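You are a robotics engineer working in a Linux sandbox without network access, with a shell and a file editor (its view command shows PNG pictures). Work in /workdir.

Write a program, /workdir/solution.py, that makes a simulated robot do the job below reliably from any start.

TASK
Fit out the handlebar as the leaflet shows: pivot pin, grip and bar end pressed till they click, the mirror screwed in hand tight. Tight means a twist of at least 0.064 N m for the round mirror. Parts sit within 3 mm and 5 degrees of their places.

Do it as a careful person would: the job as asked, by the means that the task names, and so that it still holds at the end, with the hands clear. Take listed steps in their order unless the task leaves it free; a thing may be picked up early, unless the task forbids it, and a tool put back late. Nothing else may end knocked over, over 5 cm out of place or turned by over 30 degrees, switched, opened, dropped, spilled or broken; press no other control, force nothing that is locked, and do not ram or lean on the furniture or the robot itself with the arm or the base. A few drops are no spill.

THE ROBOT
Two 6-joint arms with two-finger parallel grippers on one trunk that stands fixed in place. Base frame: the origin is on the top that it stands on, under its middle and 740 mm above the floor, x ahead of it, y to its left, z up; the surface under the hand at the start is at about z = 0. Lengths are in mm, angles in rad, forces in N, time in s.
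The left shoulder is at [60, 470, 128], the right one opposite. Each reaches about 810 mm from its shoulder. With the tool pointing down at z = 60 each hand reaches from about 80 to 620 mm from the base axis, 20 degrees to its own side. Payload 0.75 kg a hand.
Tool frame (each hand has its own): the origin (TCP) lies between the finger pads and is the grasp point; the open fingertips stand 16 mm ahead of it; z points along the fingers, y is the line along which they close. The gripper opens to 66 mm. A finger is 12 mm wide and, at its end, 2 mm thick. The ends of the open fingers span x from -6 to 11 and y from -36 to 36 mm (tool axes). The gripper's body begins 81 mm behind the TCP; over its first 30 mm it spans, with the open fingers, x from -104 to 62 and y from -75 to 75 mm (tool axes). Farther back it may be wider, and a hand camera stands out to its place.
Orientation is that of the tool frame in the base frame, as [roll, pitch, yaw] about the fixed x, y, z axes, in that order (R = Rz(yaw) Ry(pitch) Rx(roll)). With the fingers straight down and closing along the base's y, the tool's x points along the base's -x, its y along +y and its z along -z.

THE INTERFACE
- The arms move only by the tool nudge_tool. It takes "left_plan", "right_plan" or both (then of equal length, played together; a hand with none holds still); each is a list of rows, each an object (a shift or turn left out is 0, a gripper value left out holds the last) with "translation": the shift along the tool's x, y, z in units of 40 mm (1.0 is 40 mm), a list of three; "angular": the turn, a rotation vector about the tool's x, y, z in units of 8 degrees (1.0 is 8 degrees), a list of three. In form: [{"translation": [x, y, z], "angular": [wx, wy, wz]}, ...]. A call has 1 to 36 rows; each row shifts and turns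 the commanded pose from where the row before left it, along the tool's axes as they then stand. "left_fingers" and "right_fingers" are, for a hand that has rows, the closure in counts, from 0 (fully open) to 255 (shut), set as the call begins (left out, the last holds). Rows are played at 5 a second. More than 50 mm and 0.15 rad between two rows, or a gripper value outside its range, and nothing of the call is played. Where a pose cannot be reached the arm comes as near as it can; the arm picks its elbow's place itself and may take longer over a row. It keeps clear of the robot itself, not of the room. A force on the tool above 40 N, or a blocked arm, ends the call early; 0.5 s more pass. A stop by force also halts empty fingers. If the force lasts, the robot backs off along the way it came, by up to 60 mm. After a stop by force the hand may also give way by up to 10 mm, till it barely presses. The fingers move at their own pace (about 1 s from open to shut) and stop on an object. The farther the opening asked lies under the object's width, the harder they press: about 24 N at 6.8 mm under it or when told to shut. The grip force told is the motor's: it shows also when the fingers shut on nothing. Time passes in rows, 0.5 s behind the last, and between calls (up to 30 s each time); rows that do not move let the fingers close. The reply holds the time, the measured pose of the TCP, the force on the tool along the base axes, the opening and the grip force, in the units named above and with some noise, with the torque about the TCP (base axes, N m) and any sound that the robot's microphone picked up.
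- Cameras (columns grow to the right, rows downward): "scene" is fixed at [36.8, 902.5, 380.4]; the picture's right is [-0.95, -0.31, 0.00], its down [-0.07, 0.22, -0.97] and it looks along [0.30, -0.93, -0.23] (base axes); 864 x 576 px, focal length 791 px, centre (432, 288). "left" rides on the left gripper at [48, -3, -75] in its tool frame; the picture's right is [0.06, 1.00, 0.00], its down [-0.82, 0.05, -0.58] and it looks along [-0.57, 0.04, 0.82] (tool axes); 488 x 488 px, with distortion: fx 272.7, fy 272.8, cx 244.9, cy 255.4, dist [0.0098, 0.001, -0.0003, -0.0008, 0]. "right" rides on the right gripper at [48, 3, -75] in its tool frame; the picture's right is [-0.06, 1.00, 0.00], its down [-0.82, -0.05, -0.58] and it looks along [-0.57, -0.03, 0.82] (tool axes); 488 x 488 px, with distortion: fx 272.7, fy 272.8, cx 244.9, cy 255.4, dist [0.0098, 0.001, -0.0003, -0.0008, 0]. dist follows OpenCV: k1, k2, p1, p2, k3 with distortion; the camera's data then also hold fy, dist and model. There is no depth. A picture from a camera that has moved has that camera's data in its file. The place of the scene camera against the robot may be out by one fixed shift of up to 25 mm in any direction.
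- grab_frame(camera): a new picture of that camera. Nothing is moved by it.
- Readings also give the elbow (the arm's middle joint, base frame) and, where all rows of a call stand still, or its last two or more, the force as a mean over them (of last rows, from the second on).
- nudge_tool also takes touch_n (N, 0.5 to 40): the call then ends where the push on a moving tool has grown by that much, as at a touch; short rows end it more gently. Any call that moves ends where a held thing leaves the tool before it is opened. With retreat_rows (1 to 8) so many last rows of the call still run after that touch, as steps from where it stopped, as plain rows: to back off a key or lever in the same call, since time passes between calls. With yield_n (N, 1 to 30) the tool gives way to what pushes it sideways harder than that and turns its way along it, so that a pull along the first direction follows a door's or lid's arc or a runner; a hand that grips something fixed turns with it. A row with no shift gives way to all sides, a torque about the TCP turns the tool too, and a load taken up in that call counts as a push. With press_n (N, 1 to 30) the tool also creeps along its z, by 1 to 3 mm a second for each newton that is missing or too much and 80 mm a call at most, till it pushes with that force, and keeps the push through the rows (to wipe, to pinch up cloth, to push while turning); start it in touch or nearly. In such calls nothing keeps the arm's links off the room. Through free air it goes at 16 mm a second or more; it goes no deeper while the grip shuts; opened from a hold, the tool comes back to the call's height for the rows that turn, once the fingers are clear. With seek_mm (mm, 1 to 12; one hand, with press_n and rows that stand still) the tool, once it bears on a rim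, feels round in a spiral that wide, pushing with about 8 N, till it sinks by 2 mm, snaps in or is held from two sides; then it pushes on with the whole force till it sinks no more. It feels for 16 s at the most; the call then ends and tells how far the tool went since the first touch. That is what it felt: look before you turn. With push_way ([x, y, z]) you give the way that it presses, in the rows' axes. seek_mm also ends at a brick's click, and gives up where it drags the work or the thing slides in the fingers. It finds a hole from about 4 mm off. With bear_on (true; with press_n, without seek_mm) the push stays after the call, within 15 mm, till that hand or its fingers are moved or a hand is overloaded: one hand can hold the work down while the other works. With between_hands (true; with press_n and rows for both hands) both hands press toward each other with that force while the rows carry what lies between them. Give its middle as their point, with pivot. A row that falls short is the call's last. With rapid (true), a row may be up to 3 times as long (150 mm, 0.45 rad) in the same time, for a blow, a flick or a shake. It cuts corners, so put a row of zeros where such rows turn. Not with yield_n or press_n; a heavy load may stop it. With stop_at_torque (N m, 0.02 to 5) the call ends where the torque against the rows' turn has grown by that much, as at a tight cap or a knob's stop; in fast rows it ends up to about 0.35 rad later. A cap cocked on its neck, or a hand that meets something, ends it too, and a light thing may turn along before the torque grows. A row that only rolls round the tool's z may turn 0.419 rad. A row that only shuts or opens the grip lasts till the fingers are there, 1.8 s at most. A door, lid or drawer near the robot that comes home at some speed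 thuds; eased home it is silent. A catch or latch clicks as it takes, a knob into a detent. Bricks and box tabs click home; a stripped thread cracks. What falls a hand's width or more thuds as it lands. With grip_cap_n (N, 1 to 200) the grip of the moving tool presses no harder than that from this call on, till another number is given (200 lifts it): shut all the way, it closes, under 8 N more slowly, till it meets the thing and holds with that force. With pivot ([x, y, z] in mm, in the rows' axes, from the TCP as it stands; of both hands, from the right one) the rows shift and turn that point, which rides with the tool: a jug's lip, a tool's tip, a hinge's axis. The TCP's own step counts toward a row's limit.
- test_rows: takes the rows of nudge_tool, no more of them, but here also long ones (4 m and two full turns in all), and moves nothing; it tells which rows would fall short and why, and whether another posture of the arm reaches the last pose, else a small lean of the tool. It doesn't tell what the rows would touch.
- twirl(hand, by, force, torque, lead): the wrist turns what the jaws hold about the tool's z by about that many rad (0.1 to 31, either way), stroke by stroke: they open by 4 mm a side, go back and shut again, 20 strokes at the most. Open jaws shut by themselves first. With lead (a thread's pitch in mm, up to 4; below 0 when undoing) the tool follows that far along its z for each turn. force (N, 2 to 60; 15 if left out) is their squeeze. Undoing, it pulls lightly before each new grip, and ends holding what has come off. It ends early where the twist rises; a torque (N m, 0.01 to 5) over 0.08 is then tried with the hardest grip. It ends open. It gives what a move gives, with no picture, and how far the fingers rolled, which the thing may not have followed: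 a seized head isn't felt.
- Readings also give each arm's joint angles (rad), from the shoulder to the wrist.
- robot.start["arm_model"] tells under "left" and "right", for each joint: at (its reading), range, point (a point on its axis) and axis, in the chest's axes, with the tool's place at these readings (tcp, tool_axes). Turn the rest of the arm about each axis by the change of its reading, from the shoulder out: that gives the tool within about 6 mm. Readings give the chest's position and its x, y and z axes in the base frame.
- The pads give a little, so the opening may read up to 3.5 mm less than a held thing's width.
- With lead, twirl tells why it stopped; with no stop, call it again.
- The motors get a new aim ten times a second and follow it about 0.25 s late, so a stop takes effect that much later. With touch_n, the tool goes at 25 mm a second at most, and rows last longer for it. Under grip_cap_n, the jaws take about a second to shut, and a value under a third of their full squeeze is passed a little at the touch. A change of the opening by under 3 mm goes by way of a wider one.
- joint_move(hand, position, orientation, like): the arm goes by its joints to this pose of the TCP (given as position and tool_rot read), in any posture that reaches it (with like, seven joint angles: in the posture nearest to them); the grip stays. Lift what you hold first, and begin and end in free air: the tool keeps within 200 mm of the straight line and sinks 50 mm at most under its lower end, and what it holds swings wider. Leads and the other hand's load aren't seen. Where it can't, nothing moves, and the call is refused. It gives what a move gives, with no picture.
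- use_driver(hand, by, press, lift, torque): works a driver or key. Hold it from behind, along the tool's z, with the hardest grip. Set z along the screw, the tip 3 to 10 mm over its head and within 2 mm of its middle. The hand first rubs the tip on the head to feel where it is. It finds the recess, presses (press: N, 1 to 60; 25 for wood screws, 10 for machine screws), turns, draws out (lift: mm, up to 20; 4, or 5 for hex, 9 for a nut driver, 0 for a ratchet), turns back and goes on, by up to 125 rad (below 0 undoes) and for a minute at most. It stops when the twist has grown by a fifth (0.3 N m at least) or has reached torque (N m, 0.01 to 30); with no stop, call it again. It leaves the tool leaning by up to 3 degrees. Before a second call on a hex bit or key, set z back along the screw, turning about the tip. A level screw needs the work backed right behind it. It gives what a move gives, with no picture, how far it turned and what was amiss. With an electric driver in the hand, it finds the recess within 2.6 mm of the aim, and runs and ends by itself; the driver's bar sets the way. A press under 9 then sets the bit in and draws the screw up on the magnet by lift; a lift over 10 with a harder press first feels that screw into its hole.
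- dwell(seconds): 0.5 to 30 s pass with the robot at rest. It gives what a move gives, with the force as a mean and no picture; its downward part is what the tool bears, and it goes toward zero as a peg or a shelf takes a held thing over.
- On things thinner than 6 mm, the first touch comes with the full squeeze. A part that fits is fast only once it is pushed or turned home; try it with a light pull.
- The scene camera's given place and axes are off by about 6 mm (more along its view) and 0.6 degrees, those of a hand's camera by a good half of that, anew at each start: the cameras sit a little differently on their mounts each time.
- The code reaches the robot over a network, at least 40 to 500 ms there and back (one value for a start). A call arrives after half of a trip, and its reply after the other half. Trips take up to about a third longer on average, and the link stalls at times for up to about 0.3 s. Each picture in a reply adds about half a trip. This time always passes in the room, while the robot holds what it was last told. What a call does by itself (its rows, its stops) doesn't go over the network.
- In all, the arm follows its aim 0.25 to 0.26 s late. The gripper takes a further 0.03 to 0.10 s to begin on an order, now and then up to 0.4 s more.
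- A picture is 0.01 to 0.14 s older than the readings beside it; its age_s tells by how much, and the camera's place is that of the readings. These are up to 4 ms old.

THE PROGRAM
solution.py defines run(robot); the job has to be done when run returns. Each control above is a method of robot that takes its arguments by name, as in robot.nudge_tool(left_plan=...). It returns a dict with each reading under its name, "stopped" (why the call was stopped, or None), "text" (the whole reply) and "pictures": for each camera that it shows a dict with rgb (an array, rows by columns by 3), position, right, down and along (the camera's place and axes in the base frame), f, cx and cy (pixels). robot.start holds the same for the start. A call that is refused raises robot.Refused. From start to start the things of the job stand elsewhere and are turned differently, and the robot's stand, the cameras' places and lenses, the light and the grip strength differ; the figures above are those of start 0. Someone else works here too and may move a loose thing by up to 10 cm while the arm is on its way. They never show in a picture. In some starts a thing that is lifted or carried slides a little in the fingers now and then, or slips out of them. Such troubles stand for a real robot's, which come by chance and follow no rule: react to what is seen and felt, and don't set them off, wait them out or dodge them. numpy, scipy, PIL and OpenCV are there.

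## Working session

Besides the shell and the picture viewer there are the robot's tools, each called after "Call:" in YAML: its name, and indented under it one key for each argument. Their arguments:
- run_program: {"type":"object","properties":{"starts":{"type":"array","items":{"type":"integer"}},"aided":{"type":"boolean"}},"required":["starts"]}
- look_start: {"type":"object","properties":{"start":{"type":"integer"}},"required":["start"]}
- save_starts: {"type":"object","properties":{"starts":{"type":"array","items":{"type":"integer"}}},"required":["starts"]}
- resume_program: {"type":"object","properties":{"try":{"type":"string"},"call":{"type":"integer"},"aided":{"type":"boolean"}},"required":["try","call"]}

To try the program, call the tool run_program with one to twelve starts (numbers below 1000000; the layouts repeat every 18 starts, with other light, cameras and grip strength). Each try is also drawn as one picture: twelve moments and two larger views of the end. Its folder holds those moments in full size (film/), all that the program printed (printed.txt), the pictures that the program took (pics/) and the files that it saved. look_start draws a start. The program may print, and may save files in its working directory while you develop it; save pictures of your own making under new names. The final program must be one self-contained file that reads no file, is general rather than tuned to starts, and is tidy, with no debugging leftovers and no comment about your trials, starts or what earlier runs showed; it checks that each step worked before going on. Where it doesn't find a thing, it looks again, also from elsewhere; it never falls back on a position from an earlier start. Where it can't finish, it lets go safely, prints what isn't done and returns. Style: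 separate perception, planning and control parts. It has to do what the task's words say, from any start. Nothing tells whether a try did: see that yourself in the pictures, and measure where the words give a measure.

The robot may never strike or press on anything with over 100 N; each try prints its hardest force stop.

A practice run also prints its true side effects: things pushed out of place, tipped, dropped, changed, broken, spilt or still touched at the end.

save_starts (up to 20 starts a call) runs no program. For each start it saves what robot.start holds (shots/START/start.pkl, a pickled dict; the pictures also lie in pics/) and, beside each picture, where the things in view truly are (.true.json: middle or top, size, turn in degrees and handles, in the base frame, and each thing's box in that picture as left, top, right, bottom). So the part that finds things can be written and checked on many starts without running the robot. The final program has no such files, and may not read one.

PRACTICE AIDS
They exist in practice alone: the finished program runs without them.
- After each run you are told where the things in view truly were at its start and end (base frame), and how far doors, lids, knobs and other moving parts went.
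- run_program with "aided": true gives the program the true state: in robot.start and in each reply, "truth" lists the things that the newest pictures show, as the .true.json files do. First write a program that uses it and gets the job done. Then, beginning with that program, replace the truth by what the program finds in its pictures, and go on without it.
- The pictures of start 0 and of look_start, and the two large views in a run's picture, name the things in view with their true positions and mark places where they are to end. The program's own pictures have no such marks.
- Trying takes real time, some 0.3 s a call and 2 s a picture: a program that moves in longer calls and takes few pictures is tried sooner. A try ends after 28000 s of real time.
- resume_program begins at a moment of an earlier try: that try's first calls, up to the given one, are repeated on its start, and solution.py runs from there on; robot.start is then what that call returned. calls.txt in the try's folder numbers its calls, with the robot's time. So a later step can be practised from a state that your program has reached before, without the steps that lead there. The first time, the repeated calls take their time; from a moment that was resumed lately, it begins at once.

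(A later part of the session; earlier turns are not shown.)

```bash
cd /workdir; cat src/f_plan.py
```

```text
# ======================================================================================
# Planning: clearances, paths, grasps and places to look from
# ======================================================================================

FAR = 40.0              # gaps beyond this are all alike
TRANSIT_GAP = 16.0
DOWNWARD = pose(turn=np.diag([-1.0, 1.0, -1.0]))
PAD_X, TIP_Z = 3.5, 16.0
OPEN = 66
HOVER, SPARE = 45.0, 18.0
WORKING_SPOT, WORKING_RANGE = np.array([255, -15, -85 * DEG]), np.array([35, 45, 20 * DEG])


def edge_points(shape, spacing):
    """Points along the edges of a shape, thinned out to about one in each cell of that size."""
    points = [np.linspace(start, end, int(np.linalg.norm(end - start) / spacing) + 2)
              for piece in shape if piece.paint for start, end in piece.points[piece.ends]]
    points = np.vstack(points)
    return points[np.unique(np.floor(points / spacing), axis=0, return_index=True)[1]]


@functools.lru_cache(maxsize=None)
def hand_balls(width):
    """Balls (x, y, z, radius) that fill out the gripper, with more margin far from the tips."""
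    finger = edge_points([piece for piece in gripper_shape(width) if piece.trust][1:], 5.0)
    side = [(*point, 0.04 * (TIP_Z - point[2])) for point in finger]
    side += [(x, width / 2 + 17, -62, 21) for x in (-11, 12)]
    side += [(x, y, -93, 24) for x in (-16, 16) for y in (15, 40, 62)]
    middle = [(48, 0, -86, 23), (-80, 0, -128, 41), (-45, 0, -135, 32), (0, 0, -140, 45), (0, 0, -195, 48)]
    return np.vstack([side, np.array(side) * (1, -1, 1, 1), middle])


@functools.lru_cache(maxsize=None)
def part_points(kind):
    return edge_points(kind.shape, 8.0)


def with_part(balls, kind, in_hand):
    points = place(in_hand, part_points(kind))
    return np.vstack([balls, np.c_[points, np.zeros(len(points))]])


def gaps_to(solids, points, radii):
    """The gap between each ball and the nearest solid or the table."""
    gaps = np.minimum(points[:, 2] - radii, FAR)
    for shape, where in solids:
        low, high = np.min([piece.low for piece in shape], 0), np.max([piece.high for piece in shape], 0)
        local = place(inverse(where), points)
        near = np.flatnonzero(np.maximum(low - local, local - high).max(axis=1) - radii < gaps)
        local = local[near]
        for piece in shape if len(near) else ():
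            bound = np.linalg.norm(local - np.clip(local, piece.low, piece.high), axis=1)
            close = bound - radii[near] < gaps[near]
            if piece.paint and close.any():
                depth, index = piece.depth(local[close]), near[close]
                distance = np.where(depth > 0, np.maximum(depth, bound[close]), depth)
                gaps[index] = np.minimum(gaps[index], distance - radii[index])
    return gaps


def clearances(side, tools, balls, solids):
    """The least gap between an arm and the solids at each of many tool poses."""
    links = posture(side, solve_joints(side, tools))
    hand = balls[:, :3] @ tools[:, :3, :3].transpose(0, 2, 1) + tools[:, None, :3, 3]
    forearm = np.linspace(links.elbow, links.wrist, 7, axis=1)[:, :-1]
    points = np.concatenate([hand, forearm, links.corner[:, None]], axis=1).reshape(-1, 3)
    radii = np.tile(np.r_[balls[:, 3], np.full(6, 50.0), 35.0], len(tools))
    return gaps_to(solids, points, radii).reshape(len(tools), -1).min(1)


def strain(side, tools):
    """The cost of tool poses that lean far or lie near the joints' limits; infinite beyond them."""
    joints = solve_joints(side, tools)
    room = joint_room(joints)
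    lean = np.arccos(np.clip(-tools[..., 2, 2], -1, 1))
    cost = lean ** 2 + 0.15 * joints[..., 3] ** 2 + 0.01 * joints[..., 5] ** 2 + 4 * np.maximum(0.25 - room, 0)
    return np.where(room > 0, cost, np.inf)


def choose(side, options, costs, balls, solids, least=0.5, ample=10.0):
    """The index and the cost of the best option, each a series of tool poses, or None."""
    costs = costs + strain(side, options).max(axis=1)
    order = np.argsort(costs)[:np.isfinite(costs).sum()]
    best = None
    for first in range(0, len(order), 16):
        batch = order[first:first + 16]
        if best and costs[batch[0]] >= best[1]:
            break
        gaps = clearances(side, options[batch].reshape(-1, 4, 4), balls, solids).reshape(len(batch), -1).min(1)
        totals = np.where(gaps >= least, costs[batch] + np.maximum(1 - gaps / ample, 0) ** 2, np.inf)
        if np.isfinite(totals.min()) and (not best or totals.min() < best[1]):
            best = batch[totals.argmin()], totals.min()
    return best


def distance_between(first, second):
    step = step_between(first, second)
    return np.linalg.norm(step[:3]) + 150 * np.linalg.norm(step[3:])


def straight_path(start, goal, spacing=12.0):
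    count = int(distance_between(start, goal) / spacing) + 1
    return np.array([blend(start, goal, share) for share in np.arange(1, count + 1) / count])


def joint_path(side, start, goal, spacing=15.0):
    first, last = solve_joints(side, np.array([start, goal]))
    count = int(np.abs(last - first) @ (450, 450, 400, 200, 200, 130) / spacing / 1.5) + 1
    return posture(side, np.linspace(first, last, count + 1)[1:]).tool


def plan_path(side, start, goal, balls, solids):
    """A free path as a list of tool poses: straight if that will do, else up, over and down."""
    def free(path, gap):
        reached = joint_room(solve_joints(side, path)).min() > -0.12
        return reached and all(clearances(side, path[i::4], balls, solids).min(initial=FAR) >= gap
                               for i in range(min(4, len(path))))

    def exits(end, gap):
        home = unit((SHOULDERS[side] - end[:3, 3]) * (1, 1, 0))
        ways = [shift(z=height) @ end for height in (40, 90, 150)] + [end @ shift(z=-back) for back in (50, 110)]
        ways += [shift(*home * 70 + EZ * height) @ end for height in (15, 70)]
        return [end] * int(gap >= TRANSIT_GAP - 4) + [
            way for way in ways if free(way[None], TRANSIT_GAP) and free(straight_path(end, way), min(gap, 12) - 1.5)]

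    ends = clearances(side, np.array([start, goal]), balls, solids)
    if distance_between(start, goal) < 90 and free(straight_path(start, goal), min(*ends, 8) - 1):
        return list(straight_path(start, goal))
    pairs = sorted(itertools.product(exits(start, ends[0]), exits(goal, ends[1])),
                   key=lambda pair: distance_between(start, pair[0]) + distance_between(pair[1], goal))
    random = np.random.default_rng(0)
    bows = [(0, -0.3 * k, -0.1 * k, 0, 0, 0) for k in range(3)] + list(
        random.normal((0, -0.4, 0, 0, 0, 0), (0.4, 0.3, 0.3, 0.3, 0.3, 0.5), (25, 6)))
    for bow, (first, last) in itertools.product(bows, pairs):
        middle = solve_joints(side, np.array([first, last])).mean(axis=0) + bow
        via = posture(side, np.clip(middle, JOINT_LOW, JOINT_HIGH)).tool
        over = np.vstack([joint_path(side, first, via), joint_path(side, via, last)])
        if free(over, TRANSIT_GAP - 5):
            return [*straight_path(start, first), *over, *straight_path(last, goal)]
    return None


@dataclass
class Hold:
    """A way to hold a part: the tool's pose in the part's frame, and the opening on the way in."""
    tool: np.ndarray
    cost: float
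    width: float
    opening: float


def pinch(point, turn, overlap, pad=PAD_X):
    """The tool pose whose pads meet at a point, with the fingertips reaching some way past it."""
    return shift(*point) @ turn @ shift(-pad, 0, overlap - TIP_Z)


def pinches(points, overlap, width, tilts, best_tilt, flip_cost, turn=DOWNWARD, pad=PAD_X):
    """Holds at points, with the wrist tilted toward the part's +x; unflipped, the camera is there too."""
    return [Hold(pinch(point, spin(EY, tilt * DEG) @ turn @ spin(EZ, np.pi * (1 - flip)), overlap, pad),
                 0.15 * rank + ((tilt - best_tilt) / 40) ** 2 + flip * min(flip_cost, 9), width, min(width + SPARE, OPEN))
            for rank, point in enumerate(points) for tilt in tilts for flip in range(1 + (flip_cost < np.inf))]


def holds(kind):
    if kind is LEVER:
        return [hold for roll in (0, -20, 20) for hold in pinches(
            [(62, 25.1, 0), (78, 25.3, 0), (98, 24.5, 0)], 4, 8.5, (-30, -15, 0, 15, 30), 0, 0,
            spin(EX, roll * DEG) @ DOWNWARD)]
    if kind is PIN:
        return pinches([(0, 0, 10.7)], 4.5, 12.8, (-55, -45, -30, -15, 0, 15, 30, 45, 55), 15, np.inf)
    if kind is RING:
        return pinches([(0, 0, 0)], 5, 36, (-30, -15, 0, 12, 24, 36, 50, 65), 24, 1.5, pad=2)
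    if kind is TUBE:
        return pinches([(5, 0, 0), (-10, 0, 0), (18, 0, 0)], 7, 27, (-30, -15, 0, 15, 30), 10, 1)
    if kind is GRIP:
        return pinches([(5, 0, 0), (-10, 0, 0), (18, 0, 0)], 8, 34.2, (-30, -15, 0, 15, 30), 10, 1)
    if kind is PLUG:
        return pinches([(15, 0, 0)], 5.5, 30.8, (-30, -15, 0, 15, 30, 45, 60), 15, 1)
    return pinches([(0, 1.2, MIRROR_HEAD)], 10, 19.4, (0,), 0, 0, pad=0)


def rolls(kind, count):
    """Turns of a part about its axis."""
    return np.array([spin(kind.axis, angle) for angle in np.arange(count) * 2 * np.pi / count])


def vantages(target, distances, lowest=25):
    """Camera poses that look at a point from all round, with the point above the fingers in the picture."""
    cameras = []
    for distance, height, bearing in itertools.product(distances, range(lowest, 90, 12), range(0, 360, 20)):
        sight = -rotation(EZ * bearing * DEG) @ rotation(-EY * height * DEG) @ EX
        across = unit(np.cross(EZ, sight))
        upright = pose(target - distance * sight, np.c_[across, np.cross(sight, across), sight])
        cameras += [upright @ spin(EZ, roll * DEG) @ spin(EX, -14 * DEG) for roll in range(0, 360, 45)]
    return np.array(cameras)


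def plan_vantage(arm, points, distances, solids, covers, height=55, unlike=()):
    """A tool pose from which the camera sees the points, from about that height and from a new side."""
    target = points.mean(axis=0)
    cameras = vantages(target, distances, min(height, 25))
    tools = cameras @ inverse(arm.mount)
    reached = np.isfinite(strain(arm.side, tools))
    eyes, tools = cameras[reached, :3, 3], tools[reached]
    ranges = np.linalg.norm(eyes - target, axis=1)
    ways = (eyes - target) / ranges[:, None]
    costs = ((np.arcsin(ways[:, 2]) / DEG - height) / 30) ** 2 + (ranges / distances[0] - 1) * 1.5
    costs += 0.15 * np.abs(solve_joints(arm.side, tools) - arm.joints) @ (1, 1, 1, 0.5, 0.5, 0.5)
    costs += sum(3 * (ways @ unit(eye - target)) ** 4 for eye in unlike)
    places, index = np.unique(eyes.round(1), axis=0, return_inverse=True)
    costs += 5 * np.array([hidden_from(eye, points, covers).mean() for eye in places])[index.ravel()]
    best = choose(arm.side, tools[:, None], costs, hand_balls(OPEN), solids, TRANSIT_GAP, 30)
    return best and tools[best[0]]


def plan_mating(side, kind, seat, in_hand, distances, width, solids, least=0.5):
    """The roll of a held part that lets it go to its seat from those distances, and the cost."""
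    ends = seat @ rolls(kind, 1 if kind is LEVER else 24)
    options = np.stack([ends @ shift(*kind.axis * distance) @ inverse(in_hand) for distance in distances], axis=1)
    best = choose(side, options, np.zeros(len(ends)), hand_balls(round(width)), solids, least, ample=4)
    return best and (ends[best[0]], best[1])


def plan_pick(side, kind, where, seat, distances, solids, seat_solids):
    """The best hold with which a part can be both taken and fitted, and the part's pose rolled to suit."""
    best = (np.inf, None)
    for hold in sorted(holds(kind), key=lambda hold: hold.cost):
        if hold.cost >= best[0]:
            break
        poses = where @ rolls(kind, 36 if kind.round else 1)
        options = np.stack([poses @ hold.tool @ shift(z=-back) for back in (0, 12, HOVER)], axis=1)
        taken = choose(side, options, np.zeros(len(poses)), hand_balls(round(hold.opening)), solids, -1, 3)
        if taken and hold.cost + taken[1] < best[0]:
            fitted = plan_mating(side, kind, seat, inverse(hold.tool), distances, hold.width + 8, seat_solids)
            if fitted and hold.cost + taken[1] + fitted[1] < best[0]:
                best = hold.cost + taken[1] + fitted[1], (hold, poses[taken[0]])
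    return best[1]


def tool_for(kind, target, in_hand, near):
    """The tool pose that puts a held part on a target; a free roll is set to keep the tool as it is."""
    if kind is not LEVER:
        now = (near @ in_hand)[:3, :3]
        target = pose(target[:3, 3], turn_between(now @ kind.axis, target[:3, :3] @ kind.axis) @ now)
    return target @ inverse(in_hand)


def stub_holds(end):
    """Holds on the stub's post or on its bar, for sliding it over the mat."""
    if end == "post":
        return pinches([(-121, 0, 84)], 4, 39.4, (-40, -25, -10, 5), -15, 0)
    return [hold for roll in (0, -20, 20, -40, 40) for hold in pinches(
        [(55, 0, BAR_Z)], 9, 22, (-5, 10, 25, 40), 15, 0, spin(EX, roll * DEG) @ DOWNWARD)]


def plan_two_holds(path, solids):
    """For each hand a hold with which the two can slide the stub along a path, or None."""
    path = np.array(path)[np.linspace(0, len(path) - 1, 5).round().astype(int)]
    best = (np.inf, None)
    for sides in itertools.permutations(SHOULDERS):
        chosen, total, others = {}, 0, []
        for side, end in zip(sides, ("post", "bar")):
            options = stub_holds(end)
            tools = np.array([[path[0] @ hold.tool @ shift(z=-HOVER), *(path @ hold.tool)] for hold in options])
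            costs = np.array([hold.cost for hold in options])
            for step, other in enumerate(others):
                costs[clearances(side, tools[:, step], hand_balls(OPEN), other) < 6] = np.inf
            costs[clearances(side, tools[:, 1], hand_balls(OPEN), [(STUB.shape, path[0])]) < 2] = np.inf
            found = choose(side, tools, costs, hand_balls(OPEN), solids, 8, 25)
            if not found:
                break
            chosen[side], total = options[found[0]], total + found[1]
            others = [arm_solids(side, tool, OPEN) for tool in tools[found[0]]]
        else:
            best = min(best, (total, chosen), key=lambda option: option[0])
    return best[1]




def ground_points(kind, where):
    """Points round what a thing has standing in the way of the stub's plate."""
    points = place(where, edge_points(kind.shape if kind in PARTS else kind.shape[:1], 14.0))
    return points[points[:, 2] < (60 if kind in PARTS else 12), :2]


def plate_gaps(spots, points):
    """The gap between the stub's plate at many spots (x, y, yaw) and the nearest of some points."""
    x, y = (points[:, i].astype(np.float32) - spots[..., i, None].astype(np.float32) for i in (0, 1))
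    cosine, sine = np.cos(spots[..., 2:], dtype=np.float32), np.sin(spots[..., 2:], dtype=np.float32)
    return np.maximum(np.abs(x * cosine + y * sine) - 140, np.abs(y * cosine - x * sine) - 60).min(axis=-1, initial=60)


def off_working_spot(spots):
    """How far spots are from where both arms work best on the stub; up to 1 will do."""
    miss = spots - WORKING_SPOT
    miss[..., 2] = wrap(miss[..., 2])
    return np.linalg.norm(miss / WORKING_RANGE, axis=-1)


def plan_slide(start, fixed, loose):
    """A path of spots for the stub to the working spot, clear of fixed and of loose points."""
    def paths(ways):
        corners = np.concatenate([np.broadcast_to(start, (len(ways), 1, 3)), ways], axis=1)
        return np.concatenate([np.linspace(corners[:, i], corners[:, i + 1], 9, axis=1)[:, 1:] for i in range(3)], axis=1)

    def costs(ways):
        spots = paths(ways)
        total = np.linalg.norm(np.diff(spots, axis=1, prepend=spots[:, :1] * 0 + start) * (1, 1, 100), axis=2).sum(1) / 250
        for points, wanted, weight in ((fixed, 25, 10), (loose, 25, 6)):
            gaps = plate_gaps(spots, points)
            allowed = np.minimum(wanted, plate_gaps(start, points) + 4 * np.arange(gaps.shape[1]))
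            total += weight * (np.maximum(allowed - gaps, 0).max(axis=1) / wanted) ** 2 + 2 * (1 - gaps[:, -1] / 60) ** 2
        return total + 3 * off_working_spot(ways[:, -1]) ** 2

    random, best = np.random.default_rng(0), (np.inf, None)
    turn = wrap(WORKING_SPOT[2] - start[2])
    for turn in [turn] + [turn - np.sign(turn) * 2 * np.pi] * int(abs(turn) > 1.7):
        elite = np.linspace(start, (*WORKING_SPOT[:2], start[2] + turn), 4)[None, 1:]
        for scale in (1, 0.7, 0.5, 0.3, 0.2, 0.1, 0.05):
            steps = random.normal(size=(400, 3, 3)) * scale * np.array([(60, 60, 0.5)] * 2 + [WORKING_RANGE / 2])
            ways = np.concatenate([elite, elite[random.integers(len(elite), size=400)] + steps])
            elite = ways[np.argsort(costs(ways))[:10]]
        best = min(best, (costs(elite[:1])[0], paths(elite[:1])[0]), key=lambda option: option[0])
    return np.vstack([start, best[1]])


def plan_lay_down(side, kind, in_hand, width, solids):
    """A tool pose that rests a held part on free mat, or None."""
    resting = [rest.pose for rest in RESTS[kind] if rest.swing or kind is RING]
    resting = np.array([where @ roll for where in resting for roll in rolls(kind, 12 if kind.round else 1)])
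    resting[:, 2, 3] -= [place(where, part_points(kind))[:, 2].min() - 1 for where in resting]
    spots = [flat_pose(x, y, yaw) for x in range(130, 500, 60) for y in range(-420, 421, 60) for yaw in np.arange(8) * np.pi / 4]
    tools = (np.array(spots)[:, None] @ resting @ inverse(in_hand)).reshape(-1, 4, 4)
    costs = np.linalg.norm(tools[:, :2, 3] - (300, 0.3 * SHOULDERS[side][1]), axis=1) / 300
    costs[tools[:, 2, 2] > -0.55] = np.inf
    lifted = [(shape, shift(z=20) @ where) for shape, where in solids]
    tools = tools[np.argsort(costs + strain(side, tools))[:1500]]
    roomy = clearances(side, shift(z=20) @ tools, with_part(hand_balls(round(width) + 14), kind, in_hand), lifted) > 15
    best = roomy.any() and choose(side, tools[roomy, None], np.arange(roomy.sum()) / 500, hand_balls(round(width)), solids, -1, 3)
    return tools[roomy][best[0]] if best else None
```

```bash
cd /workdir; cat src/h_skills.py
```

```text
# ======================================================================================
# Skills: moving about, looking, taking and letting go
# ======================================================================================

FIXTURES = (GRIP_BOARD, LEVER_BOARD, STUB, LEAFLET)
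UNEXPLORED = [box((100, 700), (-520, 520), (0, 190), "mat"), box((560, 700), (-340, 300), (0, 270), "mat")]
SURVEY = ((310, 290, 285, -0.6, 20), (265, 185, 260, -1.1, 10))     # x, y, z, yaw and tilt of the left hand
SEARCH_SPOTS = np.array([(x, y, 10.0) for x in (140, 320, 500) for y in range(-475, 476, 190)])


def overhead(side, x, y, z, yaw, tilt_deg):
    """A tool pose high over the bench, given for the left hand and mirrored for the right."""
    sign = np.sign(SHOULDERS[side][1])
    return flat_pose(x, y * sign, yaw * sign, z) @ spin(EY, tilt_deg * DEG) @ DOWNWARD


def parking(side):
    return overhead(side, 300, 380, 280, -0.4, 0)


def nearer_side(point):
    return "left" if point[1] > 0 else "right"


class Moving:
    """Collision-free moves of the hands."""

    def __init__(self, robot):
        self.rig = Rig(robot)
        self.world, self.hands = self.rig.world, self.rig.hands

    def held(self, side):
        return [kind for kind in PARTS if self.world[kind].parent is self.world.arms[side]]

    def obstacles(self, side, *without):
        unexplored = [(UNEXPLORED, np.eye(4))] * (not all(self.world[kind].known for kind in FIXTURES))
        return self.world.solids((*without, *self.held(side))) + self.world.arms[OTHER[side]].solids() + unexplored

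    def way_to(self, side, goal):
        hand = self.hands[side]
        balls = hand_balls(round(hand.arm.width))
        for kind in self.held(side):
            balls = with_part(balls, kind, self.world[kind].local)
        return plan_path(side, hand.pose, goal, balls, self.obstacles(side))

    def travel(self, side, goal, make_way=True):
        """Moves a hand through free air; the other hand makes way if it has to."""
        path = self.way_to(side, goal)
        aside = not path and make_way and self.way_to(OTHER[side], parking(OTHER[side]))
        if aside:
            self.hands[OTHER[side]].travel(aside)
            path = self.way_to(side, goal)
        if not path:
            raise Setback(f"no free way for the {side} hand")
        self.hands[side].travel(path)

    def park(self, side):
        if distance_between(self.hands[side].pose, parking(side)) > 30:
            self.travel(side, parking(side))


class Looking(Moving):
    """Finding things and keeping track of them."""

    def look(self, sides, *kinds):
        """Takes pictures and refits the fixtures and these things; tells whether the things were all seen."""
        views = self.rig.pictures(*sides)
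        seen = {kind for kind in (STUB, LEVER_BOARD, GRIP_BOARD, *kinds) for side, view in views.items()
                if self.world.observe(view, side, kind).taken}
        return seen >= set(kinds)

    def go_to_see(self, side, points, distances, without=(), reserved=(), **options):
        """Takes a hand's camera to where it sees the points; False if there is no such place."""
        covers = [*self.world.solids((*without, STAND)), *self.world.arms[OTHER[side]].solids(), *reserved]
        goal = plan_vantage(self.world.arms[side], np.array(points), distances, [*self.obstacles(side), *reserved],
                            covers, **options)
        if goal is not None:
            self.travel(side, goal)
        return goal is not None

    def go_to_study(self, side, kind, **options):
        points = place(self.world[kind].pose, part_points(kind))
        return self.go_to_see(side, points[::len(points) // 24 + 1], (170, 200, 240), [kind], **options)

    def eye(self, side):
        arm = self.world.arms[side]
        return place(arm.pose, arm.mount[:3, 3])

    def survey(self):
        """Finds the fixtures, and has both cameras see the stub so that both arms agree on it."""
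        witnesses = set()
        for spot in SURVEY:
            for side in SHOULDERS:
                self.travel(side, overhead(side, *spot))
            views = self.rig.pictures(*SHOULDERS)
            witnesses |= {kind: recognise(self.world, views, kind) for kind in FIXTURES}[STUB]
        for spot in SEARCH_SPOTS[np.argsort(np.linalg.norm(SEARCH_SPOTS - (350, 0, 0), axis=1))]:
            if not all(self.world[kind].known for kind in FIXTURES):
                self.overview(nearer_side(spot), spot)
        if not all(self.world[kind].known for kind in FIXTURES):
            raise Setback("the stub, the boards and the leaflet were not all found")
        for side in sorted(set(SHOULDERS) - witnesses):
            self.check_stub(side)

    def overview(self, side, spot, **options):
        """Looks at a spot from high up and checks the fixtures; gives the views and what was seen."""
        if not self.go_to_see(side, [spot], (370, 330, 420), [STUB], **{"height": 75} | options):
            return {}, []
        views = self.rig.pictures(side)
        return views, [kind for kind in FIXTURES if recognise(self.world, views, kind)]

    def check_stub(self, side):
        """Sees the stub anew with one camera, also where it has been moved."""
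        self.park(OTHER[side])
        eyes = []
        for _ in range(3):
            if STUB in self.overview(side, self.world[STUB].pose[:3, 3], unlike=eyes)[1]:
                return
            eyes.append(self.eye(side))
        raise Setback("the stub is not seen")

    def find(self, kind, near):
        """Searches the bench for a part, from the nearest spots outward, from above and then aslant."""
        self.world.forget(kind)
        near = np.r_[np.clip(near[:2], BENCH[0] + 100, BENCH[1] - 100), 10]
        spots = [near, *SEARCH_SPOTS[np.argsort(np.linalg.norm(SEARCH_SPOTS - near, axis=1))]]
        decoys = []
        for height, spot in itertools.product((85, 50), spots):
            side = nearer_side(spot)
            if abs(spot[1]) < 200:
                self.park(OTHER[side])
            for view in self.overview(side, spot, height=height)[0].values():
                for sighting in sightings(self.world, view, side, kind)[:3]:
                    point = sighting.spot[:3, 3]
                    if sighting.merit > WEAK_MERIT and all(np.linalg.norm(point - decoy) > 25 for decoy in decoys):
                        if self.confirm(kind, sighting):
                            return
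                        decoys.append(point)
        raise Setback(f"the {kind.name} was not found")

    def confirm(self, kind, sighting):
        """Goes close to a sighting, and adopts the part if it is there."""
        point = sighting.spot[:3, 3] + EZ * sighting.rest.level
        side = nearer_side(point)
        self.world.put(kind, sighting.pose, spread(10, 10))
        reached = self.go_to_study(side, kind, height=75)
        self.world.forget(kind)
        if not reached:
            return False
        view = self.rig.pictures(side)[side]
        for fixture in (STUB, LEVER_BOARD, GRIP_BOARD):
            self.world.observe(view, side, fixture)
        found = sightings(self.world, view, side, kind)
        if found and found[0].merit >= FAIR_MERIT:
            adopt(self.world, kind, found[0])
        return self.world[kind].known

    def locate(self, side, kind):
        """Makes sure where a part lies: by a close look where it is believed to be, else by a search."""
        body, near = self.world[kind], self.last_seen[kind]
        eyes = []
        while body.known and len(eyes) < 2:
            self.world.loosen(kind, spread(1.5, 1))
            if self.go_to_study(side, kind, unlike=eyes) and self.look([side], kind):
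                return
            eyes.append(self.eye(side))
        self.find(kind, body.pose[:3, 3] if body.known else near)
        self.go_to_study(side, kind, height=45, unlike=[self.eye(side)])
        self.look([side], kind)

    def last_seen(self):
        return {kind: self.world[HOLDERS.get(kind, [LEVER_BOARD])[0]].pose[:3, 3] for kind in PARTS}


# How far from its seat each part first meets the stub, and where on the part that happens.
MOUTHS = {LEVER: (20.9, (2.5, -9, 0)), PIN: (22.1, (0, 0, -16.5)), RING: (126.3, (-2.5, 0, 0)),
          TUBE: (121.3, (-59.5, 0, 0)), GRIP: (114.0, (-59, 0, 0)), PLUG: (29.7, (-28, 0, 0)),
          MIRROR: (10.0, (0, 0, 0))}
STAGING = 22.0
SLIDING_FORCE = 9.0


class Handling(Looking):
    """Taking parts, letting them go, and sliding the stub."""

    def seat(self, kind):
        return self.world[STUB].pose @ kind.seat

    def offset(self, kind):
        """How far a part is from its seat along its axis, and how far its leading end is off that axis."""
        tip = np.array(MOUTHS[kind][1])
        miss = place(inverse(self.seat(kind)) @ self.world[kind].pose, tip) - tip
        return miss @ kind.axis, miss - (miss @ kind.axis) * kind.axis

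    def slant(self, kind):
        """The angle between a part and its seat."""
        turn = inverse(self.seat(kind)) @ self.world[kind].pose
        if kind is LEVER:
            return np.linalg.norm(rotation_vector(turn))
        return np.arccos(np.clip(kind.axis @ turn[:3, :3] @ kind.axis, -1, 1))

    def entered(self, kind):
        distance, aside = self.offset(kind)
        return -6 < distance < MOUTHS[kind][0] - 3.5 and np.linalg.norm(aside) < 6 and self.slant(kind) < 20 * DEG

    def way_in(self, kind):
        """The distances from the seat at which the hand has to be clear."""
        mouth = MOUTHS[kind][0]
        return (8.0 if kind is RING else 1.5), mouth, mouth + STAGING

    def hover(self, side, kind):
        """Puts the open hand over a part; gives the hold and the tool pose for it."""
        body = self.world[kind]
        for _ in range(3):
            seen = body.pose
            plan = plan_pick(side, kind, seen, self.seat(kind), self.way_in(kind),
                             self.world.solids([kind]), self.world.solids([kind]))
            if plan is None:
                raise Setback(f"no way to take the {kind.name}")
            hold, rolled = plan
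            self.travel(side, rolled @ hold.tool @ shift(z=-HOVER))
            if not self.look([side], kind):
                raise Setback(f"the {kind.name} is not where it was")
            goal = body.pose @ inverse(seen) @ rolled @ hold.tool
            if distance_between(goal, rolled @ hold.tool) < 8:
                return hold, goal
        raise Setback(f"the {kind.name} does not stay put")

    def take(self, side, kind):
        hand = self.hands[side]
        hold, goal = self.hover(side, kind)
        other = [(shape, shift(z=FAR) @ where) for shape, where in self.world.arms[OTHER[side]].solids()]
        if clearances(side, shift(z=FAR) @ goal[None], hand_balls(OPEN), other)[0] < 15:
            self.park(OTHER[side])
        hand.grip(hold.opening)
        hand.line(goal @ shift(z=-14))
        hand.settle(goal @ shift(z=-14), within=1.2, tries=3)
        hand.line(goal, pace=6)
        hand.settle(goal, within=0.9, tries=3)
        hand.grip(0)
        if abs(hand.arm.width - hold.width + 1) > 3.5:
            self.world.loosen(kind, spread(4, 4))
            hand.grip(hold.opening)
            hand.line(goal @ shift(z=-HOVER))
            raise Setback(f"the fingers missed the {kind.name}")
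        pads = shift(PAD_X, 0, 10)
        slip = step_between(goal @ pads, hand.pose @ pads) * (1, 0, 1, kind is LEVER, 1, 0)
        in_hand = inverse(hold.tool @ pads @ step_pose(slip) @ inverse(pads))
        self.world.put(kind, hand.pose @ in_hand, np.zeros((6, 6)), hand.arm)
        self.allow_slip(kind, 1.2, 2, firm=1)

    def allow_slip(self, kind, across, turn_deg, firm=0.3):
        """Allows for a held part having slid and turned between the pads."""
        doubt = spread([across, 0.4 * firm, across], [0.6 * turn_deg, turn_deg, 0.4 * turn_deg])
        self.world.loosen(kind, carried(doubt, shift(-PAD_X, 0, -10) @ self.world[kind].local))

    def let_go(self, side, kind, parent=None):
        """Opens the fingers a little, so that the part stays where it is."""
        hand = self.hands[side]
        hand.relax()
        self.last_seen[kind] = self.world[kind].pose[:3, 3]
        self.world.put(kind, self.world[kind].pose, spread(1.5, 2), parent)
        hand.grip(hand.arm.width + (26 if kind is MIRROR else 14))

    def draw_back(self, side, distance=HOVER):
        hand = self.hands[side]
        hand.line(hand.pose @ shift(z=-distance), pace=10)
        hand.grip(OPEN)

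    def lay_down(self, side, kind):
        hand = self.hands[side]
        goal = plan_lay_down(side, kind, self.world[kind].local, hand.arm.width, self.world.solids([kind]))
        if goal is None:
            raise Setback(f"no room to lay the {kind.name} down")
        self.travel(side, shift(z=35) @ goal)
        hand.line(goal, pace=6)
        self.let_go(side, kind)
        self.draw_back(side)
        self.world.loosen(kind, spread(4, 4))

    def stub_spot(self):
        where = self.world[STUB].pose
        return np.r_[where[:2, 3], yaw_of(where)]

    def arrange_stub(self):
        """Slides the stub to where both arms can work on it, in as few holds as will do."""
        for _ in range(6):
            mast = rolls(PIN, 24)[:, :2, 0] * 62
            fixed = [ground_points(kind, self.world[kind].pose) for kind in (LEVER_BOARD, GRIP_BOARD, LEAFLET)]
            loose = [ground_points(kind, self.world[kind].pose) for kind in PARTS
                     if self.world[kind].known and self.world[kind].parent is None]
            spots = plan_slide(self.stub_spot(), np.vstack([mast, *fixed]), np.vstack([mast, *loose]))
            if np.linalg.norm((spots[-1] - spots[0]) / WORKING_RANGE) < 0.7:
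                return
            path = [flat_pose(*spot) for spot in spots]
            solids = self.world.solids([STUB, *(kind for kind in PARTS if self.world[kind].parent is self.world[STUB])])
            for count in range(len(path), 2, -2):
                chosen = plan_two_holds(path[:count], solids)
                if chosen:
                    self.slide_stub(path[:count], chosen)
                    break
            else:
                raise Setback("no way to hold the stub")
        raise Setback("the stub does not get to its working spot")

    def slide_stub(self, path, chosen):
        stub = self.world[STUB]
        for index, (side, hold) in enumerate(chosen.items()):
            self.travel(side, stub.pose @ hold.tool @ shift(z=-HOVER), make_way=index == 0)
        if not self.look(list(chosen), STUB) or distance_between(stub.pose, path[0]) > 15:
            raise Setback("the stub is not where it was")
        for side, hold in chosen.items():
            self.hands[side].line(stub.pose @ hold.tool)
            self.hands[side].settle(stub.pose @ hold.tool, within=1.5, turn=1.5 * DEG, tries=2)
        path = paced(path, 7)
        try:
            for side in chosen:
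                self.hands[side].grip(0)
            aims = {}
            for side, hold in chosen.items():
                hand, tools = self.hands[side], np.array([stub.pose, *path]) @ hold.tool
                ways = np.gradient(tools[:, :3, 3], axis=0) * (1, 1, 0)
                aims[hand] = [hand.aims_along([tool], SLIDING_FORCE * way / max(np.linalg.norm(way), 3))[0]
                              for tool, way in zip(tools, ways)]
            self.rig.play(aims)
        finally:
            post, bar = (self.hands[side].pose @ inverse(hold.tool) for side, hold in chosen.items())
            post, bar = place(post, (-121, 0, 84)), place(bar, (55, 0, BAR_Z))
            yaw = np.arctan2(*(bar - post)[1::-1])
            self.world.put(STUB, flat_pose(*post[:2], yaw) @ shift(121), flat_spread(6, 3))
            self.rig.play({hand: [hand.rest(hand.arm.joints)] for hand in self.hands.values()})
            for side in chosen:
                self.hands[side].grip(OPEN)
            for side in chosen:
                self.hands[side].line(self.hands[side].pose @ shift(z=-HOVER))
        if not self.look(list(chosen), STUB):
            raise Setback("the stub is not where it was slid to")
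```

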